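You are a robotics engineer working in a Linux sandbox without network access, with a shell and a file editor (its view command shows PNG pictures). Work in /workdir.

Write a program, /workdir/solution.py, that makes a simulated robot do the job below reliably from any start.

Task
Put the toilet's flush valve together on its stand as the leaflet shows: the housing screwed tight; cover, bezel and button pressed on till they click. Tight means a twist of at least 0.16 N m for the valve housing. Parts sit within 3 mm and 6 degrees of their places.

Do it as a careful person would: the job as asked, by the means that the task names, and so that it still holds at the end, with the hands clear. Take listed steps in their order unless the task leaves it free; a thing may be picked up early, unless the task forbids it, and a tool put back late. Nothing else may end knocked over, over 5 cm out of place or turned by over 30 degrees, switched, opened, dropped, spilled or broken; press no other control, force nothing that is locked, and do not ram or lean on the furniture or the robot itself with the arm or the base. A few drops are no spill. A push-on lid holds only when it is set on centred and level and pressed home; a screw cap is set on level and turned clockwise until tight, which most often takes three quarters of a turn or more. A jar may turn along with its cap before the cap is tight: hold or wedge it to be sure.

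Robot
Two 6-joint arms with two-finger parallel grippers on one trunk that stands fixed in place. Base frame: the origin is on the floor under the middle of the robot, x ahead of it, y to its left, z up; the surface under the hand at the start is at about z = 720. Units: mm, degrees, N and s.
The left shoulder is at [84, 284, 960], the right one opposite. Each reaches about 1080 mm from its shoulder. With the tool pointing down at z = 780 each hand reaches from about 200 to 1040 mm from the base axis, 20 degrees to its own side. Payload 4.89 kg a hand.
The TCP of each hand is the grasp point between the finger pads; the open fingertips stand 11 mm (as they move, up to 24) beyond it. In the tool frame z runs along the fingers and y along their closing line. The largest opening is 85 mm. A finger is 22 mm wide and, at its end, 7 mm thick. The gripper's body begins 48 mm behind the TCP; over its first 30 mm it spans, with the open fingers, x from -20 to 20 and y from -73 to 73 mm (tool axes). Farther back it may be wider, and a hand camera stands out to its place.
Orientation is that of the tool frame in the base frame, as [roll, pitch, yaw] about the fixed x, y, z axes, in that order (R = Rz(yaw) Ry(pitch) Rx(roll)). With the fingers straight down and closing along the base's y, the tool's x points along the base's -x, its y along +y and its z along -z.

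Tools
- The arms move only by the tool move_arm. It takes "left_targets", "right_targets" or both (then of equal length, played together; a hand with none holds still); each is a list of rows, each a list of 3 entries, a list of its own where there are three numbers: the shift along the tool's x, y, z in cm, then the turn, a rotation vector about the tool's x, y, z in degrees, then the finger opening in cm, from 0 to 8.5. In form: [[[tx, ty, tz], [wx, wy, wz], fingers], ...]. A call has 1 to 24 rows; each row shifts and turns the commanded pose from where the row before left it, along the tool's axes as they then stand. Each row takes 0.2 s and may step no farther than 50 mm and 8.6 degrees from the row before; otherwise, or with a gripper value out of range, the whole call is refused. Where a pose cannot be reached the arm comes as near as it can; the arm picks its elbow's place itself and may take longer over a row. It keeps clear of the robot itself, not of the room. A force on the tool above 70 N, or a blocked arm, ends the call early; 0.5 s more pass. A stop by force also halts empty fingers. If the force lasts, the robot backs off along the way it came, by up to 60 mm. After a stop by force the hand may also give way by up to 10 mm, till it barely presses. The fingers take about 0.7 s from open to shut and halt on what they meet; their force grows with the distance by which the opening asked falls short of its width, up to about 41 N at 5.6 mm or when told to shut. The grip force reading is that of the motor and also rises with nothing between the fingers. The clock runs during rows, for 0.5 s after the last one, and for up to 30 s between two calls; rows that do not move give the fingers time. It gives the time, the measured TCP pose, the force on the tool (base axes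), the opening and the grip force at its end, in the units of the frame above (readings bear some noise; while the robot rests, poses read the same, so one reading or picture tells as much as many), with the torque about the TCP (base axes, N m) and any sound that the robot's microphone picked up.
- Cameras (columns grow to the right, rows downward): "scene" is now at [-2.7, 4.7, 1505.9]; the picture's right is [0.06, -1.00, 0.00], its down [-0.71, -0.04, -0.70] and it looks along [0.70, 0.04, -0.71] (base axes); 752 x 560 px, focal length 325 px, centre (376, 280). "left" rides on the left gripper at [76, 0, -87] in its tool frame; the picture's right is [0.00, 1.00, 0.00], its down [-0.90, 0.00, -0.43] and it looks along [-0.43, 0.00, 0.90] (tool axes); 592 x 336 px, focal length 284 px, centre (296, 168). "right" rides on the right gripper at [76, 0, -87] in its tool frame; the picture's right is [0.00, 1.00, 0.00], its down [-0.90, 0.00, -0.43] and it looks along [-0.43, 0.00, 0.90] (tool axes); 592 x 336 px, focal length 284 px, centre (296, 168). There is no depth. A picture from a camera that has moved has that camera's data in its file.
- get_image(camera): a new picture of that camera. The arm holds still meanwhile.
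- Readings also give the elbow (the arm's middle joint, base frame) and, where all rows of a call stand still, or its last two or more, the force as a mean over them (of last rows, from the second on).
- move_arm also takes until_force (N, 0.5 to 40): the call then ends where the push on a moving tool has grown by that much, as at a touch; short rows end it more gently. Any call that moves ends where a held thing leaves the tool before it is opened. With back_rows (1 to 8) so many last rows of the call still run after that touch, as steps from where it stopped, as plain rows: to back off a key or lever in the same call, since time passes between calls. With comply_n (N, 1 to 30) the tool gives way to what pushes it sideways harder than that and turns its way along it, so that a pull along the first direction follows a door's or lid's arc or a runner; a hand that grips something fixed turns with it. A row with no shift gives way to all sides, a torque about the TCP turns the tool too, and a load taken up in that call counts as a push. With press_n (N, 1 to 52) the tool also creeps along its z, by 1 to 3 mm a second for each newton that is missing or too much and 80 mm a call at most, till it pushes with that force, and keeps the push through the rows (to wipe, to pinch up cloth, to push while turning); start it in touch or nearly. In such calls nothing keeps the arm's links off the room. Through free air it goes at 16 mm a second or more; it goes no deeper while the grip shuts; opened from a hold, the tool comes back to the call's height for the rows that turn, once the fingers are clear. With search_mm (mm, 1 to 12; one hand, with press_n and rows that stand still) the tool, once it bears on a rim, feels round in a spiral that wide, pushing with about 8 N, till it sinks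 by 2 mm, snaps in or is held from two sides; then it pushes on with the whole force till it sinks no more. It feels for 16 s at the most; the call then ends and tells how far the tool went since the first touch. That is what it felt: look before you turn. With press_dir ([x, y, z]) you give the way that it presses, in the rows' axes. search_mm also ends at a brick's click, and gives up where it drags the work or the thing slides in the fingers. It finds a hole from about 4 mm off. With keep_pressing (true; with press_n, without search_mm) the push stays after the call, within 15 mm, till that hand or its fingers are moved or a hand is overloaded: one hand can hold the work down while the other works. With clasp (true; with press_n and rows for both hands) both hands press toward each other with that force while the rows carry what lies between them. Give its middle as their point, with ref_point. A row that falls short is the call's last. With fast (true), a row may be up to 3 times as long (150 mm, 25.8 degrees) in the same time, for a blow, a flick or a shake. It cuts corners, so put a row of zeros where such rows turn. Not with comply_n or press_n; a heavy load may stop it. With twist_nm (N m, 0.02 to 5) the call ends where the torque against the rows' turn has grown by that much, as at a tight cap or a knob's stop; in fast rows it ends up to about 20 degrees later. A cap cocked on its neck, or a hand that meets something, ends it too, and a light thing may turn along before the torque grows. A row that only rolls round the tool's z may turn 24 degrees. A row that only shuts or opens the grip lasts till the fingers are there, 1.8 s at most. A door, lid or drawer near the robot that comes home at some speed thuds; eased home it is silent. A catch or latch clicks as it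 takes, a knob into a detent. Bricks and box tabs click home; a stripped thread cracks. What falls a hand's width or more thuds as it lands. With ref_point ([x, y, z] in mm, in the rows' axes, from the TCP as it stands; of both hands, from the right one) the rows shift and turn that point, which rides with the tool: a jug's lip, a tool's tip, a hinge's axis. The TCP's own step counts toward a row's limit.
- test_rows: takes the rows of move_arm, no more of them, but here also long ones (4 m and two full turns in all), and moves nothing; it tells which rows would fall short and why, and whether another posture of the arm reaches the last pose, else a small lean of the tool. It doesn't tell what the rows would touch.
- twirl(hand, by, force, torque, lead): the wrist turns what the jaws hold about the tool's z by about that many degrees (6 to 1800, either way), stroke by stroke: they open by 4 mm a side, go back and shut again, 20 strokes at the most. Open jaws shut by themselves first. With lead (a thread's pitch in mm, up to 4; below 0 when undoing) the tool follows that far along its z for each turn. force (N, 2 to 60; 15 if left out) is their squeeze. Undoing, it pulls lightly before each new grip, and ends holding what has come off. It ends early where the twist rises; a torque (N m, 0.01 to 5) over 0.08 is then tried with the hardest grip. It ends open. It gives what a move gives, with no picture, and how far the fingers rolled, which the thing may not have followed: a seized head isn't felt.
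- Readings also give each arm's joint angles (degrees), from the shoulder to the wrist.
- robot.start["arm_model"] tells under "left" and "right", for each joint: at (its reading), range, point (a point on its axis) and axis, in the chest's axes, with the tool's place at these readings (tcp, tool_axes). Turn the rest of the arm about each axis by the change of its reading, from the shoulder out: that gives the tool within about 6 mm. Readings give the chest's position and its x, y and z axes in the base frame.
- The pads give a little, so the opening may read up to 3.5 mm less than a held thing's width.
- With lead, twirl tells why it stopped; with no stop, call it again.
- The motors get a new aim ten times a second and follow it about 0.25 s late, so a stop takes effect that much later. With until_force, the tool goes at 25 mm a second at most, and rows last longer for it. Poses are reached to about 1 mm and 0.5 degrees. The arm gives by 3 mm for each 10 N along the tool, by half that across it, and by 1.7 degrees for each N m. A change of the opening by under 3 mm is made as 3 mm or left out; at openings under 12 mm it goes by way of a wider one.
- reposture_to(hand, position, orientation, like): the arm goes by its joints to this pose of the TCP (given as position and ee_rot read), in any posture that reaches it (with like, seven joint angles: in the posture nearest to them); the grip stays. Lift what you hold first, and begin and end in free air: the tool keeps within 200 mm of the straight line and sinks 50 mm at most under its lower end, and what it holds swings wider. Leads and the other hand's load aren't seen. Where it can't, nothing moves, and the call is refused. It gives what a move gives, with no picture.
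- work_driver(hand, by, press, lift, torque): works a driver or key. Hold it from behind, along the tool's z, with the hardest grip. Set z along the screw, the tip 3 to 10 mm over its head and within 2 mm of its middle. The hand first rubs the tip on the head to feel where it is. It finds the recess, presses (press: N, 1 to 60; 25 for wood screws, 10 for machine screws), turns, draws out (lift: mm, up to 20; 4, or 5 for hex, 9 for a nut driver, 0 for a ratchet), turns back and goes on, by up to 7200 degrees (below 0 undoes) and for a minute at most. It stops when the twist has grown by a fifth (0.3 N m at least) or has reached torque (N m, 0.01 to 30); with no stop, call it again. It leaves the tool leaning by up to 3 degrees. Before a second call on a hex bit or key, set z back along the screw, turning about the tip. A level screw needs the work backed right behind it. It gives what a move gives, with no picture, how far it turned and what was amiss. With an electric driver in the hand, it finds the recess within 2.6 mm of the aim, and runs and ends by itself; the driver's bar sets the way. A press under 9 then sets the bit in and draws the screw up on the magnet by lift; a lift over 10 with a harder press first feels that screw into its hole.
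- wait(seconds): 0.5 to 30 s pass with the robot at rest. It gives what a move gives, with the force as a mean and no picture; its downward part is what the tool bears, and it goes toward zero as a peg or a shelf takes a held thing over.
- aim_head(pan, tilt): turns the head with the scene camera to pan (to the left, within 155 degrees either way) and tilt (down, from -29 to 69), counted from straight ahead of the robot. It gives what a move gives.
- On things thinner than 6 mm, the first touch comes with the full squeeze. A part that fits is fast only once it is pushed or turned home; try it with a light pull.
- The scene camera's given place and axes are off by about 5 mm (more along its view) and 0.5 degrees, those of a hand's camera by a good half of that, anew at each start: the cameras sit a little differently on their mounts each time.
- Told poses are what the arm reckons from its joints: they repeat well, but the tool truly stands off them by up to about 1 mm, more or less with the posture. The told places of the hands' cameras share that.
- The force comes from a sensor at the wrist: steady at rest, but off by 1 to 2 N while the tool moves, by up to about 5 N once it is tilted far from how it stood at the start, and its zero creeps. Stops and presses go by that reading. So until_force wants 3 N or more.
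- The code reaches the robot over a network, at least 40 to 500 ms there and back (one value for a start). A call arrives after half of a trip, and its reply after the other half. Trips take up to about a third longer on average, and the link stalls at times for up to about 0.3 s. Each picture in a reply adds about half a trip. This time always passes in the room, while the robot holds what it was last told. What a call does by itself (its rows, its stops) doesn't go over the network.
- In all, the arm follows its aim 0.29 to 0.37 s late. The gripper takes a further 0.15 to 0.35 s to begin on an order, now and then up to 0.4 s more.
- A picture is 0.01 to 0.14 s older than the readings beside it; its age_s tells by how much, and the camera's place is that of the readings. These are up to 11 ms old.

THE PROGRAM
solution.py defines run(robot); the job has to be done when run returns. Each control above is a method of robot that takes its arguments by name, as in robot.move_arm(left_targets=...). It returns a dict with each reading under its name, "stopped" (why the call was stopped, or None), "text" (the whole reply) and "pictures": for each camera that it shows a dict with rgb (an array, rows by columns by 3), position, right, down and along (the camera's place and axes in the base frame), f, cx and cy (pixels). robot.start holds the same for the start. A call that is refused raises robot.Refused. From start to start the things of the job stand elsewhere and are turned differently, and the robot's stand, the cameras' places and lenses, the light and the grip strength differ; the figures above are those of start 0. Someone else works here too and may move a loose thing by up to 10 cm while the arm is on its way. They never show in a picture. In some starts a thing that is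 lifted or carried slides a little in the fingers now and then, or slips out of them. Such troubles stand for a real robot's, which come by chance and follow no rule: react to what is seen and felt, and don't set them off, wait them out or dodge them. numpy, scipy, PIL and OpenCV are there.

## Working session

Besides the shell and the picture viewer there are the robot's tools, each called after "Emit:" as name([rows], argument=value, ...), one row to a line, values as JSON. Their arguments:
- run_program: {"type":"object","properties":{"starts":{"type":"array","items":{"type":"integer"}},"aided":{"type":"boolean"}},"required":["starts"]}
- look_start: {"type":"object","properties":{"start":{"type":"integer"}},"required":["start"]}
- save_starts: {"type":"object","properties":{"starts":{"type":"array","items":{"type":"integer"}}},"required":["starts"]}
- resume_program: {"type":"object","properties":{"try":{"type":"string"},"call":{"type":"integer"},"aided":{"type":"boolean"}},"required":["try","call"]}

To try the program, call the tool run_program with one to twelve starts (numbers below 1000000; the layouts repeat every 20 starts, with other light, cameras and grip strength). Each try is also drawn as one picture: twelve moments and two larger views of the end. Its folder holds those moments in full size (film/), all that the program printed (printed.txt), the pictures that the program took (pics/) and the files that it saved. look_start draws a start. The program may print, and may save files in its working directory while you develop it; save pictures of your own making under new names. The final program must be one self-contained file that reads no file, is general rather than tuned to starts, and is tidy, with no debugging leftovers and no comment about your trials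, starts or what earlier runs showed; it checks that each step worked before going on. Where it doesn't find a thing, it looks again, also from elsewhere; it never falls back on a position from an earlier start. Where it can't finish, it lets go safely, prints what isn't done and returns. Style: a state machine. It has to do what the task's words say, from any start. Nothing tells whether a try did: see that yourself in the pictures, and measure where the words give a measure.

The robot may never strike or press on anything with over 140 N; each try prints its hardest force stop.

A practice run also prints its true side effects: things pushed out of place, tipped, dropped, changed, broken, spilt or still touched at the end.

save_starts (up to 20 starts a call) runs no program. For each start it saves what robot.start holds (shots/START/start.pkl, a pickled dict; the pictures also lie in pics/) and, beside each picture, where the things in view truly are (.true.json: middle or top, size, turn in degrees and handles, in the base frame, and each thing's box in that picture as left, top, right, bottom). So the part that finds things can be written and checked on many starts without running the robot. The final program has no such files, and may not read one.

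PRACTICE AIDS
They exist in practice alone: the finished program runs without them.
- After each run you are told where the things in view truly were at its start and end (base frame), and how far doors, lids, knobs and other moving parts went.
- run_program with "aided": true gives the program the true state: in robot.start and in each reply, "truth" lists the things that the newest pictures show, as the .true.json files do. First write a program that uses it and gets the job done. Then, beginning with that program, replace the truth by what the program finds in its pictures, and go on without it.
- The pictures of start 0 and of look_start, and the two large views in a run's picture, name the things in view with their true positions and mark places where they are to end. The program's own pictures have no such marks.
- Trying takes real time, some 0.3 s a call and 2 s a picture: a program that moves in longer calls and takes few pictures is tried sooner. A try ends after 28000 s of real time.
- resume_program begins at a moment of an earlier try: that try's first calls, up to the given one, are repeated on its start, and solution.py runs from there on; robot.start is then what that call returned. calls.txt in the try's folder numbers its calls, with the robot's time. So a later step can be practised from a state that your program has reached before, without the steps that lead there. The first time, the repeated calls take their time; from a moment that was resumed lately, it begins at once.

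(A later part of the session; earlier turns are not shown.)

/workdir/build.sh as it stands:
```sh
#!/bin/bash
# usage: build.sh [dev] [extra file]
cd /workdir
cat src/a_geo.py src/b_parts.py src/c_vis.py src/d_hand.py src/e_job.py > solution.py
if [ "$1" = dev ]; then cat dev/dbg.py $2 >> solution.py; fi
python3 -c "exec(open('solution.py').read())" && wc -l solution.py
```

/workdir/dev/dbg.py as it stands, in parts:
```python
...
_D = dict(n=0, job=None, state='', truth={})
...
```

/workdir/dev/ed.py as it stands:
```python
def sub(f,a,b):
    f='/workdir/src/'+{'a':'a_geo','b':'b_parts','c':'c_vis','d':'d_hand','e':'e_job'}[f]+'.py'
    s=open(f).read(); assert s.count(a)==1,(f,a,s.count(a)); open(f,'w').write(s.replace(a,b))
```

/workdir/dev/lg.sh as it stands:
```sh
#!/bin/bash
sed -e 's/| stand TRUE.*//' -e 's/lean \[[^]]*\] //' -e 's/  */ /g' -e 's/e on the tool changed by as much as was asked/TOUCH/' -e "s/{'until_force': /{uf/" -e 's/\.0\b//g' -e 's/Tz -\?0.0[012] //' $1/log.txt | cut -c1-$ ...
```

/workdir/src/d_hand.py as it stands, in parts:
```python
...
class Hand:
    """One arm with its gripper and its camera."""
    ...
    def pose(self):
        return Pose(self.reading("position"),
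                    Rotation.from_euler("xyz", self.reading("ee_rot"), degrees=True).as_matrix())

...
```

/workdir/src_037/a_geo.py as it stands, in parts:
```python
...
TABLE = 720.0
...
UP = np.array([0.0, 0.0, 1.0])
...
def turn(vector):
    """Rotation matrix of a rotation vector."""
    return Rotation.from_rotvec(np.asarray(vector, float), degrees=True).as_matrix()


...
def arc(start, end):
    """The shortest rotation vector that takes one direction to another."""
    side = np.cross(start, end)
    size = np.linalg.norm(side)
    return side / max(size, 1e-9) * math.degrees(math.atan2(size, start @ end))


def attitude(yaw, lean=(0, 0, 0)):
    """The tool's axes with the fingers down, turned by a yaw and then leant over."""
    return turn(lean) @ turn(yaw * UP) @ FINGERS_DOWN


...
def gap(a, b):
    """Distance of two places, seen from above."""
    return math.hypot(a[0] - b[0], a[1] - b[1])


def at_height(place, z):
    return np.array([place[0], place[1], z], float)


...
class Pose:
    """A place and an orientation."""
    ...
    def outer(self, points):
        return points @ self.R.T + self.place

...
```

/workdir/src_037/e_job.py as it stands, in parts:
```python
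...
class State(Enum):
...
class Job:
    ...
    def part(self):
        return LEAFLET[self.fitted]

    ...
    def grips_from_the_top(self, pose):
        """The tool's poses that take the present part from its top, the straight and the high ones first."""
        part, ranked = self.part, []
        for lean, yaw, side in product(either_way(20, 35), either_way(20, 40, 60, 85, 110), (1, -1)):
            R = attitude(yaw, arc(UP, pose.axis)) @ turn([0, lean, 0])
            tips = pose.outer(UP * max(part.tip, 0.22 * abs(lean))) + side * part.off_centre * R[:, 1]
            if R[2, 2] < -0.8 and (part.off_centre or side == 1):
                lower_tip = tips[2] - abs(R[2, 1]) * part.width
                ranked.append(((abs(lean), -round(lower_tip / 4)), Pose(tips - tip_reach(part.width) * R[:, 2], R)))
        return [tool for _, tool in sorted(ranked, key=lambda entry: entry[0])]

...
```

```bash
cd /workdir; ./build.sh dev; dev/lg.sh runs/037_start65 230 | awk '/DROP rubber seal/{f=1} /CARRY rubber/{if(f)exit} f{print}' | awk '/^GRIP/{g=1} /^(RECOVER|SEEK)/{g=0} g||/tumbled 3/' | cut -c1-170 | head -50;  grep -A4 "^GRIP rubber" runs/037_start65/log.txt | grep -o "lean \[[^]]*\]" | uniq | head -30 | tr '\n' ' '
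```

```text
1427 solution.py
 tumbled 3 [923. -4. 732.] [928.6 -3.4 722.2] t0 0.96 | [928.7 -3.5 722. ] t180 0.94 | [924.4 -2.8 725.1] t93 0.40
GRIP rubber seal
 145 l n34 w19 -> [905.3 11.1 784.9] yaw 110.2 F [ 0.5 -0.6 0.6] w 19.6 TRUE [928, -4, 722] yaw -20 tilt 0 z [720, 725]
 148.5 l n14 w19 {uf6} -> [909.9 -0.9 746.4] yaw 110.2 F [ 1. -0.8 1.7] Tz -0.03 w 19.6 TRUE [928, -4, 722] yaw -20 tilt 0 z [720, 725]
 150.1 l n2 w5 -> [909.8 -1.8 746.9] yaw 110.2 F [ 0.5 -1.3 3.5] w 6.8 TRUE [928, 4, 723] yaw 3 tilt 0 z [720, 725]
 151.6 l n2 w19 -> [909.8 -1.5 746.5] yaw 110.1 F [0.5 0. 1.5] w 18.7 TRUE [928, 4, 722] yaw 3 tilt 0 z [720, 725]
 153.1 l n4 w19 -> [904.5 11.5 784.1] yaw 110.2 F [ 0.9 -0.7 0.3] Tz -0.04 w 18.7 TRUE [928, 4, 722] yaw 3 tilt 0 z [720, 725]
 tumbled 3 [925. 5. 732.] [928.1 4.9 722. ] t180 0.96 | [928.1 5. 722.1] t0 0.95 | [926.6 6.2 726.9] t104 0.39
GRIP rubber seal
 184.2 l n18 w19 -> [906.2 21.7 783.8] yaw -0.3 F [-0.7 -0.4 -0.3] Tz 0.03 w 19.6 TRUE [928, 4, 722] yaw 3 tilt 0 z [720, 725]
 187.7 l n14 w19 {uf6} -> [919.6 21.9 746.9] yaw -0.3 F [-0.7 -0.6 -0.1] Tz 0.03 w 19.6 TRUE [928, 4, 722] yaw 3 tilt 0 z [720, 725]
 189.2 l n2 w5 -> [919.7 22. 747.8] yaw -0.3 F [ 0.2 -0.8 1.9] Tz 0.04 w 6.4 TRUE [920, 3, 723] yaw -18 tilt 0 z [720, 725]
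 190.7 l n2 w19 -> [919.7 22. 746.5] yaw -0.3 F [-0.5 -0.8 -0.2] Tz 0.06 w 19.1 TRUE [920, 3, 722] yaw -18 tilt 0 z [720, 725]
 192 l n3 w19 -> [906.3 21.4 784.5] yaw 0.2 F [-0.6 -0.2 -0.7] w 19.1 TRUE [920, 3, 722] yaw -18 tilt 0 z [720, 725]
 tumbled 3 [918. 4. 732.] [920.2 3.5 722.5] t1 0.98 | [920.3 3.5 722.3] t179 0.98 | [921.2 3.6 723. ] t89 0.37
GRIP rubber seal
 219.9 l n18 w19 -> [897. -13.6 783.3] yaw -0 F [-0.7 -0.6 -0.4] Tz 0.04 w 19.6 TRUE [920, 3, 722] yaw -18 tilt 0 z [720, 725]
 223.2 l n13 w19 {uf6} -> [911.2 -14.2 747.8] yaw -0 F [-0.7 -0.7 0. ] Tz 0.06 w 19.6 TRUE [920, 3, 722] yaw -18 tilt 0 z [720, 725]
 224.9 l n2 w5 -> [911.2 -14.3 748.2] yaw -0 F [-0.5 -0.8 0.7] Tz 0.05 w 6.4 TRUE [910, 5, 723] yaw 13 tilt 1 z [720, 726]
 226.4 l n2 w19 -> [911.2 -14.3 747.3] yaw -0 F [-0.6 -0.2 -0.2] w 19.1 TRUE [910, 5, 722] yaw 13 tilt 0 z [720, 725]
 227.7 l n3 w19 -> [897.5 -13. 784. ] yaw -0 F [ 0. -0.8 -0.9] Tz 0.04 w 19.1 TRUE [910, 5, 722] yaw 13 tilt 0 z [720, 725]
 tumbled 3 [911. 5. 732.] [910.3 5.1 722. ] t179 0.98 | [910.3 5.2 722.1] t2 0.98 | [907.4 3.1 727.4] t76 0.34
GRIP rubber seal
 257.8 l n34 w19 -> [886. 19.6 784.9] yaw 109.7 F [ 0.9 -0.7 0.9] w 18.7 TRUE [910, 5, 722] yaw 13 tilt 0 z [720, 725]
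 261.3 l n14 w19 {uf6} -> [890.9 6.9 747.1] yaw 109.7 F [ 0.6 -0.3 1.2] w 18.7 TRUE [910, 5, 722] yaw 13 tilt 0 z [720, 725]
 262.8 l n2 w5 -> [891.1 7.2 748.1] yaw 109.7 F [ 1.4 -0.7 2.9] w 6.4 TRUE [910, 12, 723] yaw 32 tilt 0 z [720, 725]
 264.3 l n2 w19 -> [891.1 7.1 747. ] yaw 109.7 F [ 0.7 -0.7 0.5] w 19.1 TRUE [910, 12, 722] yaw 32 tilt 0 z [720, 725]
 265.8 l n4 w19 -> [885.6 20.2 784.9] yaw 109.7 F [ 0.5 -0.6 -0.1] w 19.1 TRUE [910, 12, 722] yaw 32 tilt 0 z [720, 725]
 tumbled 3 [908. 13. 732.] [910.2 12.9 722.6] t1 0.98 | [910.3 12.8 722.5] t179 0.98 | [912.4 13. 718.5] t95 0.37
GRIP rubber seal
 297.2 l n18 w19 -> [886.6 29.7 783.6] yaw 0.1 F [-0.2 -0.5 0.1] Tz 0.05 w 19.6 TRUE [910, 12, 722] yaw 32 tilt 0 z [720, 725]
 300.5 l n13 w19 {uf6} -> [900.7 30.3 747.3] yaw 0.1 F [-0.7 -0.4 0.3] Tz 0.03 w 19.6 TRUE [910, 12, 722] yaw 32 tilt 0 z [720, 725]
 302 l n2 w5 -> [900.9 30. 748.2] yaw 0.1 F [-0.1 -1.1 2.1] Tz 0.04 w 6.8 TRUE [903, 11, 723] yaw 15 tilt 0 z [720, 725]
 303.5 l n2 w19 -> [900.6 30.4 747.6] yaw 0.1 F [-0.4 -0.5 0.2] Tz 0.03 w 19.1 TRUE [903, 11, 722] yaw 15 tilt 0 z [720, 725]
 304.8 l n3 w19 -> [886.5 29.2 783.4] yaw 0 F [ 0. -0.6 -0.1] Tz 0.04 w 19.1 TRUE [903, 11, 722] yaw 15 tilt 0 z [720, 725]
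 tumbled 3 [904. 11. 732.] [903.3 11.9 722.2] t2 0.97 | [903.2 11.9 722.2] t179 0.97 | [902.5 12.4 720.7] t71 0.38
GRIP rubber seal
 333.8 l n24 w19 -> [873. 10.5 784.6] yaw 40.2 F [-0.7 -0.2 0. ] w 19.6 TRUE [903, 11, 722] yaw 15 tilt 0 z [720, 725]
 337.3 l n14 w19 {uf6} -> [884.9 19.6 746.7] yaw 40.2 F [-1. 0. -0.6] w 19.6 TRUE [903, 11, 722] yaw 15 tilt 0 z [720, 725]
 338.8 l n2 w5 -> [884.9 19.7 747.5] yaw 40.2 F [-0.7 -0.5 1.1] w 6.4 TRUE [898, 5, 723] yaw -5 tilt 0 z [720, 725]
 340.3 l n2 w19 -> [884.9 19.6 747.4] yaw 40.2 F [-0.8 -0.2 -0.8] w 19.1 TRUE [898, 5, 722] yaw -5 tilt 0 z [720, 725]
 341.6 l n3 w19 -> [874.3 10.3 784.9] yaw 40.1 F [-0.6 0.1 -0.7] w 19.1 TRUE [898, 5, 722] yaw -5 tilt 0 z [720, 725]
 tumbled 3 [899. 6. 732.] [898.7 6.1 722.5] t2 0.98 | [898.8 6.1 722.4] t179 0.98 | [898.2 6.3 721. ] t72 0.36
GRIP rubber seal
 370.5 l n18 w19 -> [874.7 -10.9 783.6] yaw 0 F [-0.8 -0.5 0.2] w 18.7 TRUE [898, 5, 722] yaw -5 tilt 0 z [720, 725]
 374 l n14 w19 {uf6} -> [889. -10.4 747. ] yaw 0 F [-0.6 -0.3 -0.3] w 18.7 TRUE [898, 5, 722] yaw -5 tilt 0 z [720, 725]
 375.7 l n2 w5 -> [889.2 -10.4 747.5] yaw 0 F [-0.4 0.2 2.5] Tz 0.03 w 6.8 TRUE [890, 9, 723] yaw 18 tilt 0 z [720, 725]
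 377 l n2 w19 -> [889.1 -10.5 746.5] yaw 0 F [-0.3 -0.8 0.1] Tz 0.05 w 18.7 TRUE [890, 9, 722] yaw 18 tilt 0 z [720, 725]
 378.3 l n3 w19 -> [875.5 -11. 784.1] yaw 0 F [-0.3 -0.5 -0.2] w 18.7 TRUE [890, 9, 722] yaw 18 tilt 0 z [720, 725]
 tumbled 3 [889. 9. 732.] [890.5 9.4 722. ] t2 0.98 | [890.5 9.4 722. ] t179 0.98 | [889.8 10.1 720.5] t72 0.39
lean [ 0.  -0.1] lean [-18.7  -7. ] lean [-18.7  -7.1] lean [-18.7  -7. ] lean [ -0.  -20.2] lean [ -0.  -20.3] lean [ -0.  -20.2] lean [ -0.  -21.2] lean [-18.4  -8.1] lean [-18.4  -8.2] lean [  0.3 -21.2] lean [ -0.1 -20.9] lean [ 12.9 -17.1] lean [ 12.9 -17.2] lean [  0.2 -21.4] lean [  0.1 -21.4] lean [  0.1 -21.5] lean [-18.8  -8.5] lean [-18.8  -8.7] lean [-12.9 -16.7] lean [-12.9 -16.8] lean [ 0.5 -1.4] lean [ 0.4 -1.4] 
```

Emit:
run_program(starts=[62,297,201,237,265,207], aided=true)

```text
start 62: the program ran to its end; ended at 428 s after 229 calls; force stops 0; side effects: none; picture: runs/046_start62/film.png
truly, at the start (base frame, mm): valve stand middle [735.0, 70.0, 732.0], turned -90.0 degrees; valve seat middle [825.0, 240.0, 752.0], turned -90.0 degrees; rubber seal middle [720.0, 240.0, 739.0], turned -90.0 degrees; valve piston middle [837.0, -90.0, 787.0], turned -90.0 degrees; valve float middle [825.0, 340.0, 744.0], turned -90.0 degrees; spacer ring middle [720.0, 340.0, 735.0], turned -90.0 degrees; valve housing middle [839.0, -214.0, 758.0], turned -90.0 degrees; valve cover middle [711.0, -214.0, 744.0], turned -90.0 degrees; button bezel middle [711.0, -86.0, 742.0], turned -90.0 degrees; flush button middle [775.0, -146.0, 738.0], turned -90.0 degrees; seal board middle [775.0, 290.0, 728.0], turned -90.0 degrees; housing board middle [775.0, -150.0, 734.0], turned -90.0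 degrees
truly, at the end (base frame, mm): valve stand middle [735.0, 70.0, 732.0], turned -90.0 degrees; valve seat middle [735.0, 70.0, 757.0], turned -92.0 degrees; spacer ring middle [736.0, 70.0, 852.0], turned -86.0 degrees; valve housing middle [735.0, 70.0, 793.0], turned 90.0 degrees; valve cover middle [735.0, 70.0, 831.0], turned -89.0 degrees; button bezel middle [735.0, 70.0, 879.0], turned -90.0 degrees; flush button middle [735.0, 70.0, 892.0], turned -91.0 degrees; seal board middle [775.0, 290.0, 728.0], turned -90.0 degrees
valve seat: fitted
rubber seal: fitted
valve piston: fitted
valve housing: tight at 0.30 N m
valve housing: fitted
valve float: fitted
valve cover: clicked
valve cover: fitted
spacer ring: fitted
button bezel: clicked
button bezel: fitted
flush button: clicked
flush button: fitted
The flush valve is put together.

start 297: the program ran to its end; ended at 401 s after 213 calls; force stops 0; side effects: none; picture: runs/046_start297/film.png
truly, at the start (base frame, mm): valve stand middle [665.0, 22.0, 732.0], turned -92.0 degrees; valve seat middle [775.0, 190.0, 752.0], turned -90.0 degrees; rubber seal middle [670.0, 190.0, 739.0], turned -90.0 degrees; valve piston middle [787.0, -140.0, 787.0], turned -90.0 degrees; valve float middle [775.0, 290.0, 744.0], turned -90.0 degrees; spacer ring middle [670.0, 290.0, 735.0], turned -90.0 degrees; valve housing middle [789.0, -264.0, 758.0], turned -90.0 degrees; valve cover middle [661.0, -264.0, 744.0], turned -90.0 degrees; button bezel middle [661.0, -136.0, 742.0], turned -90.0 degrees; flush button middle [725.0, -196.0, 738.0], turned -90.0 degrees; housing board middle [725.0, -200.0, 734.0], turned -90.0 degrees; seal board middle [725.0, 240.0, 728.0],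 turned -90.0 degrees; small towel middle [987.0, 485.0, 742.0], its own corners [[957.0, 483.0, 723.0], [871.0, 421.0, 751.0], [918.0, 446.0, 779.0], [1075.0, 613.0, 728.0]], 26% lying open
truly, at the end (base frame, mm): valve stand middle [665.0, 22.0, 732.0], turned -92.0 degrees; valve seat middle [665.0, 22.0, 757.0], turned -94.0 degrees; valve piston middle [666.0, 22.0, 820.0], turned -176.0 degrees; spacer ring middle [666.0, 22.0, 852.0], turned -89.0 degrees; valve housing middle [665.0, 22.0, 793.0], turned 95.0 degrees; valve cover middle [665.0, 22.0, 831.0], turned -90.0 degrees; button bezel middle [666.0, 22.0, 879.0], turned -90.0 degrees; flush button middle [666.0, 22.0, 892.0], turned -90.0 degrees; seal board middle [725.0, 240.0, 728.0], turned -90.0 degrees; housing board middle [725.0, -200.0, 734.0], turned -90.0 degrees
valve seat: fitted
rubber seal: fitted
valve piston: fitted
valve housing: tight at 0.29 N m
valve housing: fitted
valve float: fitted
valve cover: clicked
valve cover: fitted
spacer ring: fitted
button bezel: clicked
button bezel: fitted
flush button: clicked
flush button: fitted
The flush valve is put together.

start 201: the program ran to its end; ended at 445 s after 212 calls; force stops 0; side effects: none; picture: runs/046_start201/film.png
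truly, at the start (base frame, mm): valve stand middle [635.0, 70.0, 732.0], turned -90.0 degrees; valve seat middle [725.0, 240.0, 752.0], turned -90.0 degrees; rubber seal middle [620.0, 240.0, 739.0], turned -90.0 degrees; valve piston middle [737.0, -90.0, 787.0], turned -90.0 degrees; valve float middle [725.0, 340.0, 744.0], turned -90.0 degrees; spacer ring middle [620.0, 340.0, 735.0], turned -90.0 degrees; valve housing middle [739.0, -214.0, 758.0], turned -90.0 degrees; valve cover middle [611.0, -214.0, 744.0], turned -90.0 degrees; button bezel middle [611.0, -86.0, 742.0], turned -90.0 degrees; flush button middle [675.0, -146.0, 738.0], turned -90.0 degrees; seal board middle [675.0, 290.0, 728.0], turned -90.0 degrees; housing board middle [675.0, -150.0, 734.0], turned -90.0 degrees
truly, at the end (base frame, mm): valve stand middle [635.0, 70.0, 732.0], turned -90.0 degrees; valve seat middle [635.0, 70.0, 757.0], turned -92.0 degrees; spacer ring middle [635.0, 70.0, 852.0], turned -89.0 degrees; valve housing middle [635.0, 70.0, 793.0], turned 94.0 degrees; valve cover middle [635.0, 70.0, 831.0], turned -89.0 degrees; button bezel middle [636.0, 70.0, 879.0], turned -90.0 degrees; flush button middle [636.0, 70.0, 892.0], turned -90.0 degrees; seal board middle [675.0, 290.0, 728.0], turned -90.0 degrees; housing board middle [675.0, -150.0, 734.0], turned -90.0 degrees
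valve seat: fitted
rubber seal: fitted
valve piston: fitted
valve housing: tight at 0.30 N m
valve housing: fitted
valve float: fitted
valve cover: clicked
valve cover: fitted
spacer ring: fitted
button bezel: clicked
button bezel: fitted
flush button: clicked
flush button: fitted
The flush valve is put together.

start 237: the program ran to its end; ended at 399 s after 225 calls; force stops 0; side effects: none; picture: runs/046_start237/film.png
truly, at the start (base frame, mm): valve stand middle [665.0, 22.0, 732.0], turned -92.0 degrees; valve seat middle [775.0, 190.0, 752.0], turned -90.0 degrees; rubber seal middle [670.0, 190.0, 739.0], turned -90.0 degrees; valve piston middle [787.0, -140.0, 787.0], turned -90.0 degrees; valve float middle [775.0, 290.0, 744.0], turned -90.0 degrees; spacer ring middle [670.0, 290.0, 735.0], turned -90.0 degrees; valve housing middle [789.0, -264.0, 758.0], turned -90.0 degrees; valve cover middle [661.0, -264.0, 744.0], turned -90.0 degrees; button bezel middle [661.0, -136.0, 742.0], turned -90.0 degrees; flush button middle [725.0, -196.0, 738.0], turned -90.0 degrees; seal board middle [725.0, 240.0, 728.0], turned -90.0 degrees; housing board middle [725.0, -200.0, 734.0], turned -90.0 degrees; small towel middle [987.0, 485.0, 742.0], its own corners [[957.0, 483.0, 723.0], [871.0, 421.0, 751.0], [918.0, 446.0, 779.0], [1075.0, 613.0, 728.0]], 26% lying open
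truly, at the end (base frame, mm): valve stand middle [665.0, 22.0, 732.0], turned -92.0 degrees; valve seat middle [665.0, 22.0, 757.0], turned -94.0 degrees; valve piston middle [666.0, 22.0, 820.0], turned -93.0 degrees; spacer ring middle [666.0, 22.0, 852.0], turned -89.0 degrees; valve housing middle [665.0, 22.0, 793.0], turned 101.0 degrees; valve cover middle [665.0, 22.0, 831.0], turned -92.0 degrees; button bezel middle [666.0, 22.0, 879.0], turned -90.0 degrees; flush button middle [666.0, 22.0, 892.0], turned -90.0 degrees; seal board middle [725.0, 240.0, 728.0], turned -90.0 degrees; housing board middle [725.0, -200.0, 734.0], turned -90.0 degrees
valve seat: fitted
rubber seal: fitted
valve piston: fitted
valve housing: tight at 0.29 N m
valve housing: fitted
valve float: fitted
valve cover: clicked
valve cover: fitted
spacer ring: fitted
button bezel: clicked
button bezel: fitted
flush button: clicked
flush button: fitted
The flush valve is put together.

start 265: the program ran to its end; ended at 459 s after 225 calls; force stops 0; side effects: none; picture: runs/046_start265/film.png
truly, at the start (base frame, mm): valve stand middle [735.0, 20.0, 732.0], turned -90.0 degrees; valve seat middle [825.0, 190.0, 752.0], turned -90.0 degrees; rubber seal middle [720.0, 190.0, 739.0], turned -90.0 degrees; valve piston middle [837.0, -140.0, 787.0], turned -90.0 degrees; valve float middle [825.0, 290.0, 744.0], turned -90.0 degrees; spacer ring middle [720.0, 290.0, 735.0], turned -90.0 degrees; valve housing middle [839.0, -264.0, 758.0], turned -90.0 degrees; valve cover middle [711.0, -264.0, 744.0], turned -90.0 degrees; button bezel middle [711.0, -136.0, 742.0], turned -90.0 degrees; flush button middle [775.0, -196.0, 738.0], turned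 -90.0 degrees; housing board middle [775.0, -200.0, 734.0], turned -90.0 degrees; seal board middle [775.0, 240.0, 728.0], turned -90.0 degrees
truly, at the end (base frame, mm): valve stand middle [676.0, 43.0, 732.0], turned -88.0 degrees; valve seat middle [676.0, 43.0, 757.0], turned -90.0 degrees; valve piston middle [677.0, 43.0, 820.0], turned -132.0 degrees; spacer ring middle [676.0, 43.0, 852.0], turned -90.0 degrees; valve housing middle [676.0, 43.0, 793.0], turned 96.0 degrees; valve cover middle [676.0, 43.0, 831.0], turned -89.0 degrees; button bezel middle [677.0, 43.0, 879.0], turned -89.0 degrees; flush button middle [677.0, 43.0, 892.0], turned -91.0 degrees; seal board middle [775.0, 240.0, 728.0], turned -90.0 degrees; housing board middle [775.0, -200.0, 734.0], turned -90.0 degrees
valve seat: fitted
rubber seal: fitted
valve piston: fitted
valve housing: tight at 0.29 N m
valve housing: fitted
valve float: fitted
valve cover: clicked
valve cover: fitted
spacer ring: fitted
button bezel: clicked
button bezel: fitted
flush button: clicked
flush button: fitted
The flush valve is put together.

start 207: the program ran to its end; ended at 454 s after 234 calls; force stops 0; side effects: none; picture: runs/046_start207/film.png
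truly, at the start (base frame, mm): valve stand middle [735.0, 20.0, 732.0], turned -90.0 degrees; valve seat middle [825.0, 190.0, 752.0], turned -90.0 degrees; rubber seal middle [720.0, 190.0, 739.0], turned -90.0 degrees; valve piston middle [837.0, -140.0, 787.0], turned -90.0 degrees; valve float middle [825.0, 290.0, 744.0], turned -90.0 degrees; spacer ring middle [720.0, 290.0, 735.0], turned -90.0 degrees; valve housing middle [839.0, -264.0, 758.0], turned -90.0 degrees; valve cover middle [711.0, -264.0, 744.0], turned -90.0 degrees; button bezel middle [711.0, -136.0, 742.0], turned -90.0 degrees; flush button middle [775.0, -196.0, 738.0], turned -90.0 degrees; seal board middle [775.0, 240.0, 728.0], turned -90.0 degrees; housing board middle [775.0, -200.0, 734.0], turned -90.0 degrees
truly, at the end (base frame, mm): valve stand middle [735.0, 20.0, 732.0], turned -90.0 degrees; valve seat middle [735.0, 20.0, 757.0], turned -152.0 degrees; spacer ring middle [736.0, 20.0, 852.0], turned -90.0 degrees; valve housing middle [735.0, 20.0, 793.0], turned 95.0 degrees; valve cover middle [735.0, 20.0, 831.0], turned -89.0 degrees; button bezel middle [736.0, 20.0, 879.0], turned -90.0 degrees; flush button middle [736.0, 20.0, 892.0], turned -89.0 degrees; seal board middle [775.0, 240.0, 728.0], turned -90.0 degrees; housing board middle [775.0, -200.0, 734.0], turned -90.0 degrees
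valve seat: fitted
rubber seal: fitted
valve piston: fitted
valve housing: tight at 0.31 N m
valve housing: fitted
valve float: fitted
valve cover: clicked
valve cover: fitted
spacer ring: fitted
button bezel: clicked
button bezel: fitted
flush button: clicked
flush button: fitted
The flush valve is put together.
```

```bash
cd /workdir; python3 dev/seq.py runs/046_*; for r in runs/046_*; do echo $r $(grep -E "^      (hold|check|stand True)" $r/log.txt | awk '{k=$1; v=($1=="hold")? "" : $NF; if($1=="hold"){for(i=1;i<=NF;i++) if($i=="world") v=$(i-1)}; if(!(k in m)||v<m[k]) m[k]=v} END{for(k in m) printf "%s %s ", k, m[k]}') sight $(grep -E "^      (sight|loose|found)" $r/log.txt | awk '{print $NF}' | sort -n | head -1); done
cat > /tmp/e.py <<'E'
exec(open('/workdir/dev/ed.py').read())
sub('e','''            R = attitude(yaw, arc(UP, pose.axis)) @ turn([0, lean, 0])
            tips = pose.outer(UP * max(part.tip, 0.22 * abs(lean))) + side * part.off_centre * R[:, 1]
''','''            straight = attitude(yaw, arc(UP, pose.axis))
            R = straight @ turn([0, lean, 0])
            tips = pose.outer(UP * max(part.tip, 0.22 * abs(lean)))
            if part.off_centre:     # leaning fingers pinch the flat ring's wall with their lower corners
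                tips += straight @ (9 * np.sign(lean), side * part.off_centre, 0)
''')
E
python3 /tmp/e.py; grep -n "DROP rubber seal" -A9 runs/037_start65/log.txt | cut -c1-120; grep mount runs/037_start65/log.txt; sed -n 52,60p runs/037_start65/calls.txt
```

```text
046_start201 445s maxF 2 housing:G | 
046_start207 454s maxF 1 seat:c | seat  kskksGcIr? | seal @(-15,170,739)t0 ksG!ksGcIr?
046_start237 399s maxF 1 piston:G | float  ksGcIcIr?
046_start265 459s maxF 1 piston:k | 
046_start297 401s maxF 4 housing:G | 
046_start62 428s maxF 2 float:G | seat  ksGcIcIr?
runs/046_start201 stand 0.56 check 0.60 hold 0.59 sight -0.7
runs/046_start207 stand 0.61 check 0.60 hold 0.74 sight -1.6
runs/046_start237 stand 0.56 check 0.64 hold 0.75 sight -0.1
runs/046_start265 stand 0.61 check 0.71 hold 0.77 sight -0.0
runs/046_start297 stand 0.56 check 0.59 hold 0.65 sight -0.4
runs/046_start62 stand 0.68 check 0.75 hold 0.71 sight -0.0
92:DROP rubber seal far 0 0
93-    104.3 l n24 w5  -> [904.6  -3.  774.1] yaw 80.0 lean [  0.  -29.9] F [-0.6 -0.6 -0.3] Tz 0.06 w 11.7   TRUE [931.
94-    105.8 l n2 w26  -> [904.7  -3.1 774.2] yaw 80.0 lean [  0.  -29.8] F [-0.5 -0.7 -0.2] Tz 0.07 w 25.5   TRUE [928.
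95-    107.0 l n3 w26  -> [875.1  -3.3 827.2] yaw 80.0 lean [ -0.1 -30.1] F [-0.5 -0.7 -0.6] Tz 0.05 w 25.5   TRUE [928.
96-    109.5 l n9 w26  -> [839.8  15.  935.4] yaw 80.0 lean [-0.1 -0.2] F [0.3 0.  0.1] Tz 0.00 w 25.5   TRUE [928.0, -4
97-    111.0 l n2 w5  -> [840.   15.1 935.2] yaw 80.0 lean [-0.1 -0.2] F [ 0.2  0.  -0.2] Tz -0.01 w 5.3   TRUE [928.0, 
98-RECOVER rubber seal
99-    112.1 l n2 w5  -> [840.   15.1 935.1] yaw 80.0 lean [-0.1 -0.2] F [ 0.4 -0.2 -0.1] Tz 0.00 w 5.3   TRUE [928.0, -
100-    113.6 l n2 w19  -> [840.   15.1 935.1] yaw 80.0 lean [-0.1 -0.2] F [ 0.4 -0.2 -0.1] Tz 0.01 w 19.1   TRUE [928.0
101-    114.7 l n2 w19  -> [840.  15. 935.] yaw 80.0 lean [0.2 0.2] F [0.5 0.  0.1] Tz 0.02 w 19.1   TRUE [928.0, -4.0, 
      mount [-0.166, 2.18, 0.503, -0.089, 0.183, 0.008] [735.29  19.79 720.  ] tilt 0.0 yaw -0.1
      mount [0.224, 1.522, -2.403, 0.033, 0.039, -0.079] [735.03  20.73 720.  ] tilt 0.0 yaw -0.1
52 109.5 s move_arm
53 111.0 s move_arm
54 112.1 s move_arm
55 113.6 s move_arm
56 114.7 s move_arm
57 118.0 s move_arm
58 118.0 s get_image
59 122.4 s move_arm
60 122.5 s get_image
```

```bash
cd /workdir; dev/lg.sh runs/046_start207 170 | awk '/^SIGHT rubber/{f=1} f{print; n++} n>20{exit}'; echo; dev/lg.sh runs/046_start237 170 | awk '/^CARRY valve float/{f=1} f{print; n++} n>17{exit}'; echo;  dev/lg.sh runs/046_start62 170 | awk '/^CARRY valve seat/{f=1} f{print; n++} n>18{exit}'
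cat > dev/x_resume.py <<'E'

_KNOWN = {(840, 15): (1, [735, 20.5], [-0.166, 2.18, 0.503, -0.089, 0.183, 0.008], [0.224, 1.522, -2.403, 0.033, 0.039, -0.079])}
def _survey(self):
    _D['job'] = self
    for key, (n, st, r, l) in _KNOWN.items():
        for h in self.hands:
            if gap(h.pose.place, key) < 4:
                self.fitted = n; self.stand = Pose(at_height(st, TABLE)); self.bench = self.stand.place; self.hand = h
                self.hands[0].mount, self.hands[1].mount = np.array(r), np.array(l); self.calibrated = list(self.hands)
                self.strayed, self.loose[self.part] = True, Pose(at_height(h.pose.place, TABLE)); self.counts[State.CARRY] = 1
                self.width = self.part.width; h.opening = self.width - 7
                return State.RECOVER
Job.survey = _survey
_init = Hand.__init__
def _init2(self, robot, side):
    s = robot.start
    s['pictures'] = dict(s.get('pictures') or {}); s['pictures'].setdefault(side, robot.get_image(camera=side)['pictures'][side])
    s.setdefault('arm_model', {k: {'point': [[60, y, 0]]} for k, y in (('left', 420), ('right', -420))}); s.setdefault('chest position', [0, 0, 960])
    _init(self, robot, side)
Hand.__init__ = _init2
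_adv = Job.advance
Job.advance = lambda self: (_adv(self), State.CLEAR)[1]
E
./build.sh dev dev/x_resume.py
```

```text
SIGHT rubber seal
 106.7 l n6 w85 -> [718.8 207.6 785.9] yaw -0 F [0.3 0. 0. ] w 84.6 TRUE [720, 190, 739] yaw -90 tilt 0 z [737, 742]
 PIC v018_sight_seal TRUE [720, 190, 739] yaw -90 tilt 0 z [737, 742] 
 sighted at [719.51 190.61 737. ] tilt 0 yaw -0
GRIP rubber seal
 109.2 l n2 w19 -> [719.7 207.4 784.8] yaw -0 F [0.1 0.6 0. ] w 19.9 TRUE [720, 190, 739] yaw -90 tilt 0 z [737, 742]
 111.7 l n8 w19 {uf6} -> [719.8 207.3 763.5] yaw -0 F [-0.1 0.2 0.4] w 19.9 TRUE [720, 190, 739] yaw -90 tilt 0 z [737, 742]
 113.3 l n2 w5 -> [719.8 207.3 763.5] yaw -0 F [-0.2 0.1 0.4] w 5.5 TRUE [720, 190, 741] yaw -90 tilt 11 z [734, 748]
 114.9 l n2 w19 -> [719.8 207.3 763.5] yaw -0 F [-0.1 0.2 0.5] w 19.5 TRUE [720, 190, 739] yaw -90 tilt 0 z [737, 742]
 116.3 l n3 w19 -> [720.1 207.3 786.2] yaw 0 F [0.1 0.4 0.1] w 19.5 TRUE [720, 190, 739] yaw -90 tilt 0 z [737, 742]
RECOVER rubber seal
 117.6 l n2 w19 -> [720.1 207.3 786. ] yaw 0 F [0.1 0.4 0.2] w 19.5 TRUE [720, 190, 739] yaw -90 tilt 0 z [737, 742]
 119.6 l n6 w19 -> [720.4 207.4 934.3] yaw 0 F [0.1 0. 0. ] w 19.5 TRUE [720, 190, 739] yaw -90 tilt 0 z [737, 742]
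SEEK rubber seal
 120.8 l n2 w19 -> [704.9 190.7 935.1] yaw 0 F [0.5 0.2 0.3] Tz 0.03 w 19.5 TRUE [720, 190, 739] yaw -90 tilt 0 z [737, 742]
 PIC v019_seek_seal TRUE [720, 190, 739] yaw -90 tilt 0 z [737, 742] 
 stand True [734.59 21.12 720. ] tilt 0 yaw 0 0.86
 stock seal [720. 191. 737.] 0.94; ring [719. 291. 728.] 0.91; float [825. 291. 728.] 0.91
SIGHT rubber seal
 125.7 l n2 w85 -> [704.3 190.2 935. ] yaw 0 F [-0.2 0.1 0.5] w 85 TRUE [720, 190, 739] yaw -90 tilt 0 z [737, 742]
 127.8 l n6 w85 -> [720.1 173.3 785.7] yaw 0.1 F [-0.6 0.2 0.9] w 85 TRUE [720, 190, 739] yaw -90 tilt 0 z [737, 742]

CARRY valve float
 230.2 l n12 w37 -> [664.6 21.9 928.4] yaw 0 F [-0.1 0.5 -0.1] w 43.9 TRUE [664, 22, 903] yaw -90 tilt 1 z [888, 918]
 PIC v032_carry_float TRUE [664, 22, 903] yaw -90 tilt 1 z [888, 918] 
 hold True [ 0.6 0.74 40.49] axis [-0.01 -0.01 -1. ] 0.82 world [663.93 22.43 887.9 ] tilt 0.5 yaw 0
 stand True [666.23 22.47 720. ] tilt 0 yaw -2 0.93
 231.6 l n2 w37 -> [667.1 22.6 922.4] yaw -0 F [-0.4 -0.5 0.6] w 43.9 TRUE [667, 22, 897] yaw -90 tilt 0 z [882, 912]
INSERT valve float
 236.9 l n27 w37 {uf6} -> [667.5 22.3 862. ] yaw -0 F [-0.4 0.1 0.1] w 43.9 TOUCH TRUE [667, 22, 837] yaw -90 tilt 1 z [821, 852]
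 239.2 l n8 w37 -> [666.9 22.5 922.2] yaw -0 F [-0.4 0.2 -0.2] w 43.9 TRUE [666, 22, 897] yaw -90 tilt 1 z [882, 912]
CARRY valve float
 240.5 l n3 w37 -> [667. 22.5 929.2] yaw -0 F [ 0.1 0. -0.3] w 43.9 TRUE [666, 22, 904] yaw -90 tilt 1 z [888, 919]
 PIC v033_carry_float TRUE [666, 22, 904] yaw -90 tilt 1 z [888, 919] 
 hold True [ 0.42 0.72 40.87] axis [ 0. -0.01 -1. ] 0.83 world [666.79 22.79 888.32] tilt 0.4 yaw 0
 stand True [666.27 22.3 720. ] tilt 0 yaw -2 0.90
 241.9 l n2 w37 -> [666.4 21.3 922.8] yaw 0 F [-0.5 0.2 -0.2] w 43.9 TRUE [666, 21, 897] yaw -90 tilt 0 z [882, 913]
INSERT valve float
 248.6 l n27 w37 {uf6} -> [666.6 21.5 848.6] yaw 0 F [ 0.3 -0.7 1.5] w 43.9 TOUCH TRUE [666, 21, 823] yaw -90 tilt 0 z [808, 838]
RELEASE valve float

CARRY valve seat
 67.3 l n8 w51 -> [735.4 69.9 844.8] yaw -0.3 F [-0.3 -0.2 0. ] w 57.6 TRUE [736, 70, 832] yaw -90 tilt 0 z [809, 855]
 PIC v012_carry_seat TRUE [736, 70, 832] yaw -90 tilt 0 z [809, 856] 
 hold True [ 0.5 -0.27 35.73] axis [-0. 0. -1.] 0.75 world [735.02 69.76 809.07] tilt 0.1 yaw 0.3
 stand True [735.46 69.76 720. ] tilt 0 yaw 0.3 0.89
 69.3 l n3 w51 -> [735.8 69.9 785. ] yaw -0.3 F [ 0.4 0.4 -0.2] w 57.6 TRUE [736, 70, 772] yaw -90 tilt 0 z [749, 795]
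INSERT valve seat
 71.1 l n8 w51 {uf6} -> [735.6 70. 777.1] yaw -0.3 F [-1.6 -0.6 0.6] w 57.6 TOUCH TRUE [736, 70, 764] yaw -90 tilt 1 z [741, 788]
 73.6 l n8 w51 {'press_n': 14, 'comply_n': 1} -> [732. 69.7 774.1] yaw -0.3 F [-2.5 -2.2 12.9] Tz 0.03 w 57.6 TRUE [733, 70, 762] yaw -90 tilt 9 z [734, 790]
 75 l n3 w51 -> [735.6 70.5 778.7] yaw -0.2 F [ 0.2 0.8 -0.1] w 57.6 TRUE [736, 70, 766] yaw -90 tilt 3 z [741, 791]
 76.2 l n2 w51 -> [735.7 70.4 784.4] yaw -0.2 F [ 0.4 -0.7 0.3] w 57.6 TRUE [736, 70, 772] yaw -90 tilt 3 z [747, 797]
CARRY valve seat
 77.9 l n4 w51 -> [735.5 69.3 845.2] yaw -0.2 F [ 0.1 -0.1 -0.7] w 57.6 TRUE [736, 69, 833] yaw -90 tilt 3 z [808, 857]
 PIC v013_carry_seat TRUE [736, 69, 833] yaw -90 tilt 3 z [808, 857] 
 hold True [-0.87 -0.07 36.19] axis [ 0.05 0. -1. ] 0.71 world [736.37 69.29 809.01] tilt 2.8 yaw 0.2
 stand True [735.66 69.77 720. ] tilt 0 yaw 0.3 0.90
 79.9 l n3 w51 -> [737.4 70.2 785.4] yaw -0.2 F [0.2 0. 0.5] w 57.6 TRUE [737, 70, 773] yaw -90 tilt 0 z [750, 796]
 81.1 l n2 w51 -> [736.1 69.7 785.3] yaw -0.2 F [-0.2 0.1 -0.3] Tz 0.03 w 57.6 TRUE [736, 70, 773] yaw -90 tilt 0 z [750, 796]
INSERT valve seat
1452 solution.py
```

Emit:
resume_program(try="037_start65", call=54, aided=true)

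```text
start 65: the program ran to its end; ended at 1333 s after 503 calls; force stops 0; side effects: none; picture: runs/047_start65/film.png
truly, at the start (base frame, mm): valve stand middle [735.0, 20.0, 732.0], turned -90.0 degrees; valve seat middle [825.0, 190.0, 752.0], turned -90.0 degrees; rubber seal middle [720.0, 190.0, 739.0], turned -90.0 degrees; valve piston middle [837.0, -140.0, 787.0], turned -90.0 degrees; valve float middle [825.0, 290.0, 744.0], turned -90.0 degrees; spacer ring middle [720.0, 290.0, 735.0], turned -90.0 degrees; valve housing middle [839.0, -264.0, 758.0], turned -90.0 degrees; valve cover middle [711.0, -264.0, 744.0], turned -90.0 degrees; button bezel middle [711.0, -136.0, 742.0], turned -90.0 degrees; flush button middle [775.0, -196.0, 738.0], turned -90.0 degrees; housing board middle [775.0, -200.0, 734.0], turned -90.0 degrees; seal board middle [775.0, 240.0, 728.0], turned -90.0 degrees
truly, at the end (base frame, mm): valve stand middle [735.0, 20.0, 732.0], turned -90.0 degrees; valve seat middle [736.0, 20.0, 757.0], turned -90.0 degrees; rubber seal middle [736.0, 21.0, 780.0], turned 32.0 degrees; valve piston middle [837.0, -140.0, 787.0], turned -90.0 degrees; valve float middle [825.0, 290.0, 744.0], turned -90.0 degrees; spacer ring middle [720.0, 290.0, 735.0], turned -90.0 degrees; valve housing middle [839.0, -264.0, 758.0], turned -90.0 degrees; valve cover middle [711.0, -264.0, 744.0], turned -90.0 degrees; button bezel middle [711.0, -136.0, 742.0], turned -90.0 degrees; flush button middle [775.0, -196.0, 738.0], turned -90.0 degrees; seal board middle [775.0, 240.0, 728.0], turned -90.0 degrees; housing board middle [775.0, -200.0, 734.0], turned -90.0 degrees
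truly, parts that move: alarm test button slides from 0 (shut) to 2 (open) mm: -0 at the start, -0 to -0 on the way, -0 at the end; alarm battery cover turns from 0 (shut) to 105 (open) degrees: -0 at the start, -0 to -0 on the way, -0 at the end
rubber seal: fitted
Not done: valve piston, valve housing, valve float, valve cover, spacer ring, button bezel, flush button
```

```bash
cd /workdir; python3 dev/seq.py runs/047_*; sed -e 's/| stand TRUE.*//' -e 's/  */ /g' -e 's/\.0\b//g' -e 's/Tz -\?0.0[0-9] //' runs/047_start65/log.txt | awk '/^GRIP/{g=1;n=0} /^(RECOVER|SEEK|EXAM)/{g=0} g{n++; if(n==3||n==4||/hold|^[A-Z]/) print}' | grep -v ^GRIP| cut -c1-190 | head -48
```

```text
047_start65 1333s maxF 4 seal:G | seal @(193,-24,722)t0 !kXG!kXG!kXG!kXG!kXG!kXG!kXG!kXG!kXG!kXG!kXG!kXG!kXG!kXG!kXG!kXG!kXG!kXG!kXG!kXG!kXG!kXG!kXG!kXG!kXG!kXG!kXG!kXG!kXGDXGcIr? | piston  
 150.3 l n13 w19 {'until_force': 6} -> [912. -10. 747.8] yaw 110.2 lean [-18.9 -6.7] F [ 1. -0.2 0.7] w 19.6 TRUE [928, -4, 722] yaw -20 tilt 0 z [720, 725]
 151.8 l n2 w5 -> [912.1 -9.9 747.8] yaw 110.1 lean [-18.9 -6.7] F [ 0.9 -0.4 1.1] w 6.8 TRUE [930, -4, 723] yaw -20 tilt 0 z [720, 725]
 188.4 l n13 w19 {'until_force': 6} -> [930.8 14.1 747.8] yaw -0.1 lean [ 0.4 -20.1] F [-0.6 -0.7 0.1] w 18.7 TRUE [930, -4, 722] yaw -20 tilt 0 z [720, 725]
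 190.1 l n2 w5 -> [930.8 14.1 747.8] yaw -0.1 lean [ 0.4 -20.1] F [-0.7 -0.7 0.2] w 6.8 TRUE [930, -5, 723] yaw -21 tilt 0 z [720, 725]
 224.2 l n13 w19 {'until_force': 6} -> [930.6 -21.2 746.9] yaw 0.2 lean [ -0.1 -20.2] F [-0.7 -1. -0.2] w 19.6 TRUE [930, -5, 722] yaw -20 tilt 0 z [720, 725]
 225.7 l n2 w5 -> [930.6 -21.3 747.1] yaw 0.2 lean [ -0.1 -20.2] F [-0.6 -0.7 0.4] w 7.3 TRUE [931, -2, 722] yaw -22 tilt 0 z [720, 725]
 258.8 l n14 w19 {'until_force': 6} -> [920.3 -14.7 747.8] yaw -40.1 lean [-12.2 -16.3] F [ 0. -0.3 0.8] w 19.6 TRUE [931, -2, 722] yaw -22 tilt 0 z [720, 725]
 260.7 l n2 w5 -> [920.3 -14.8 748. ] yaw -40.1 lean [-12.2 -16.3] F [ 0. -0.1 1. ] w 6.4 TRUE [933, 0, 723] yaw -23 tilt 0 z [720, 725]
 296.9 l n14 w19 {'until_force': 6} -> [919.4 10.4 747.3] yaw 39.8 lean [ 23.3 -26.7] F [-1.5 0. -0.7] w 19.6 TRUE [933, 0, 722] yaw -23 tilt 0 z [720, 725]
 298.4 l n2 w5 -> [919.3 10.4 747.3] yaw 39.8 lean [ 23.3 -26.7] F [-1.7 0.1 -0.9] w 7.3 TRUE [935, -2, 723] yaw -21 tilt 0 z [720, 725]
 332.8 l n14 w19 {'until_force': 6} -> [917.7 2.8 748.1] yaw -84.8 lean [-34.7 -2.9] F [ 1.4 -0.6 1.1] Tz -0.10 w 19.6 TRUE [935, -2, 722] yaw -21 tilt 0 z [720, 725]
 334.3 l n2 w5 -> [917.8 2.9 748.3] yaw -84.7 lean [-35. -2.6] F [ 1.7 -0.9 1.5] Tz -0.11 w 6.8 TRUE [937, -1, 722] yaw -21 tilt 0 z [720, 725]
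 367.9 l n2 w19 -> [927. 30.3 781.4] yaw -39.7 lean [-22.1 -26.6] F [-0.3 -1.2 0.5] Tz 0.11 w 19.1 TRUE [937, -1, 722] yaw -21 tilt 0 z [720, 725]
 371.4 l n14 w19 {'until_force': 6} -> [943.3 15.9 747.6] yaw -39.8 lean [-22.1 -26.6] F [-0.7 -0.8 2.2] w 19.1 TRUE [937, -1, 722] yaw -21 tilt 0 z [720, 725]
 412.9 l n15 w19 {'until_force': 6} -> [951. 9. 747.9] yaw 109.6 lean [-32.8 -12.7] F [ 0.7 -0.7 1.9] w 19.6 TRUE [936, -3, 722] yaw -21 tilt 0 z [720, 725]
 414.4 l n2 w5 -> [951. 9. 747.8] yaw 109.6 lean [-32.8 -12.7] F [ 1. -0.8 1.1] w 6.4 TRUE [935, -3, 723] yaw -21 tilt 0 z [720, 725]
 455.5 l n14 w19 {'until_force': 6} -> [919.5 -8.9 746.8] yaw 109.8 lean [-18.5 -8. ] F [ 0.3 -0.7 1.1] w 19.6 TRUE [935, -3, 722] yaw -21 tilt 0 z [720, 725]
 457 l n2 w5 -> [919.6 -8.8 747.3] yaw 109.8 lean [-18.5 -8.1] F [ 0. -0.5 3.5] w 6.4 TRUE [938, -3, 724] yaw -25 tilt 4 z [720, 728]
 498.5 l n14 w19 {'until_force': 6} -> [921.9 -8.2 747.8] yaw 109.8 lean [-18.8 -8. ] F [ 0.6 -0.1 1. ] w 19.6 TRUE [938, -3, 722] yaw -26 tilt 0 z [720, 725]
 500.2 l n2 w5 -> [921.9 -8.3 748. ] yaw 109.8 lean [-18.8 -8. ] F [0.5 0.1 0.9] w 6.4 TRUE [940, -2, 723] yaw -26 tilt 0 z [720, 725]
 539.3 l n2 w19 -> [920.1 4.8 785.3] yaw 109.6 lean [-18.5 -7.4] F [ 0.4 -0.7 0.6] w 19.6 TRUE [940, -2, 722] yaw -26 tilt 0 z [720, 725]
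 540.4 l n2 w19 -> [918.6 4.7 784.3] yaw 109.9 lean [-18.4 -8.2] F [ 0.5 -0.6 1. ] w 19.6 TRUE [940, -2, 722] yaw -26 tilt 0 z [720, 725]
 582.7 l n13 w19 {'until_force': 6} -> [943.9 16.2 747.6] yaw 0.2 lean [ 0.3 -21.3] F [-0.7 -0.6 0.3] w 18.7 TRUE [943, -1, 722] yaw -26 tilt 0 z [720, 725]
 584.2 l n2 w5 -> [943.9 16.1 747.7] yaw 0.1 lean [ 0.1 -21.4] F [-0.9 -0.6 0.5] w 6.8 TRUE [944, -3, 723] yaw -22 tilt 0 z [720, 725]
 619 l n13 w19 {'until_force': 6} -> [945.2 13.2 747.3] yaw 0.1 lean [ 0.3 -20.1] F [-0.9 -0.9 -0.1] w 19.6 TRUE [944, -3, 722] yaw -22 tilt 0 z [720, 725]
 620.5 l n2 w5 -> [945.2 13.2 747.3] yaw 0.1 lean [ 0.3 -20.1] F [-0.6 -0.5 -0.2] w 6.4 TRUE [946, -6, 723] yaw -16 tilt 0 z [720, 725]
 655.6 l n13 w19 {'until_force': 6} -> [946.2 12.2 747.5] yaw 0 lean [ -0.4 -20.5] F [-1. -0.6 0.2] w 19.1 TRUE [946, -6, 722] yaw -16 tilt 0 z [720, 725]
 657 l n2 w5 -> [946.1 12.5 746.9] yaw 0 lean [ -0.4 -20.5] F [-0.4 -0.3 0.3] w 6.8 TRUE [947, -7, 723] yaw -11 tilt 0 z [720, 725]
 700.9 r n2 w19 -> [921.3 -28.2 782. ] yaw -109.8 lean [ 32.9 -12.6] F [ 0.6 -0.2 0.1] w 19.6 TRUE [947, -7, 722] yaw -12 tilt 0 z [720, 725]
 704.4 r n14 w19 {'until_force': 6} -> [930.1 -5.1 747.8] yaw -109.8 lean [ 32.9 -12.6] F [ 0.6 -0.7 0.6] Tz 0.10 w 19.6 TRUE [947, -7, 722] yaw -12 tilt 0 z [720, 725]
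 746.1 r n13 w19 {'until_force': 6} -> [939.1 5.8 748.1] yaw 40.2 lean [ 12.9 -15.4] F [ 0. -0.7 0.4] w 18.7 TRUE [950, -8, 722] yaw -11 tilt 0 z [720, 725]
 747.5 r n2 w5 -> [939. 5.6 748.2] yaw 40.2 lean [ 12.9 -15.4] F [0.2 0. 1.7] w 6.8 TRUE [951, -9, 723] yaw -9 tilt 0 z [720, 725]
 777.4 r n2 w19 -> [939. -26.9 783.8] yaw 0.1 lean [ 0.4 -20. ] F [-0.5 -0.1 0.2] w 19.6 TRUE [951, -9, 723] yaw -8 tilt 0 z [720, 725]
 780.9 r n14 w19 {'until_force': 6} -> [952.4 -26.2 747.8] yaw 0.1 lean [ 0.4 -20. ] F [-0.5 -0.3 0.2] w 19.6 TRUE [951, -9, 723] yaw -8 tilt 0 z [720, 725]
 824.5 r n14 w19 {'until_force': 6} -> [964.1 -20.4 750.1] yaw 60.4 lean [ 30.4 -17.1] F [ 0.2 -0.5 0.3] w 19.1 e on the tool changed by as much as was asked TRUE [952, -7, 722] yaw -13 tilt
 826 r n2 w5 -> [964.1 -20.7 751.4] yaw 60.4 lean [ 30.4 -17.1] F [ 0.4 -0.5 0.6] w 4.4 TRUE [951, -6, 723] yaw -13 tilt 0 z [720, 725]
 865.5 r n14 w19 {'until_force': 6} -> [933. -9.2 747.2] yaw 85.4 lean [34.9 -3.8] F [ 1.3 -0.6 0.6] Tz 0.15 w 18.7 TRUE [951, -6, 722] yaw -13 tilt 0 z [720, 725]
 866.9 r n2 w5 -> [933.1 -9.2 748.1] yaw 85.4 lean [35. -3.9] F [ 1.3 -0.2 0.4] Tz 0.15 w 6.8 TRUE [953, -6, 723] yaw -14 tilt 0 z [720, 725]
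 908.5 r n14 w19 {'until_force': 6} -> [966.6 -17.3 748.3] yaw -109.4 lean [ 32.9 -12.8] F [-0.1 -1.5 2.5] Tz 0.16 w 19.1 TRUE [953, -6, 722] yaw -14 tilt 0 z [720, 725]
 910 r n2 w5 -> [966.4 -17.3 748. ] yaw -109.4 lean [ 32.9 -12.8] F [ 0.8 -0.8 0.7] Tz 0.14 w 6.8 TRUE [951, -5, 723] yaw -12 tilt 0 z [720, 725]
 949 r n14 w19 {'until_force': 6} -> [950.8 -23.5 747.7] yaw 0 lean [ 0.1 -21.1] F [ 0.1 -0.6 0.6] w 19.1 TRUE [951, -5, 722] yaw -12 tilt 0 z [720, 725]
 950.7 r n2 w5 -> [950.8 -23.5 747.9] yaw 0 lean [ 0.1 -21.1] F [ 0. -0.7 1. ] w 6.8 TRUE [951, -4, 723] yaw -12 tilt 0 z [720, 725]
 987.2 r n2 w19 -> [938.4 -22. 783.6] yaw 0.2 lean [ 0.4 -21. ] F [ 0.1 -0.4 0.2] w 19.1 TRUE [951, -4, 722] yaw -12 tilt 0 z [720, 725]
 988.3 r n2 w19 -> [936.5 -21.7 783.1] yaw -0.1 lean [ 0.1 -20.7] F [ 0.1 -0.9 0.4] w 19.1 TRUE [951, -4, 722] yaw -12 tilt 0 z [720, 725]
 1031.1 r n13 w19 {'until_force': 6} -> [951.2 -20.3 748.3] yaw 0.1 lean [ -0.2 -20.5] F [-0.1 -1. 0.6] w 19.1 TRUE [951, -2, 722] yaw -13 tilt 0 z [720, 725]
 1032.6 r n2 w5 -> [951.1 -20.1 748.2] yaw 0.1 lean [ -0.2 -20.5] F [-0.1 -0.8 0.9] w 6.4 TRUE [951, -1, 723] yaw -13 tilt 0 z [720, 725]
 1071.6 r n13 w19 {'until_force': 6} -> [951.1 -18.5 747.5] yaw -0.3 lean [ -0. -21.2] F [ 0.3 -0.4 0.7] w 19.6 TRUE [951, -1, 722] yaw -13 tilt 0 z [720, 725]
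 1073.1 r n2 w5 -> [951.1 -18.3 747.8] yaw -0.3 lean [ -0. -21.2] F [ 0. -0.4 0.6] w 6.4 TRUE [952, 1, 723] yaw -16 tilt 0 z [720, 725]
```

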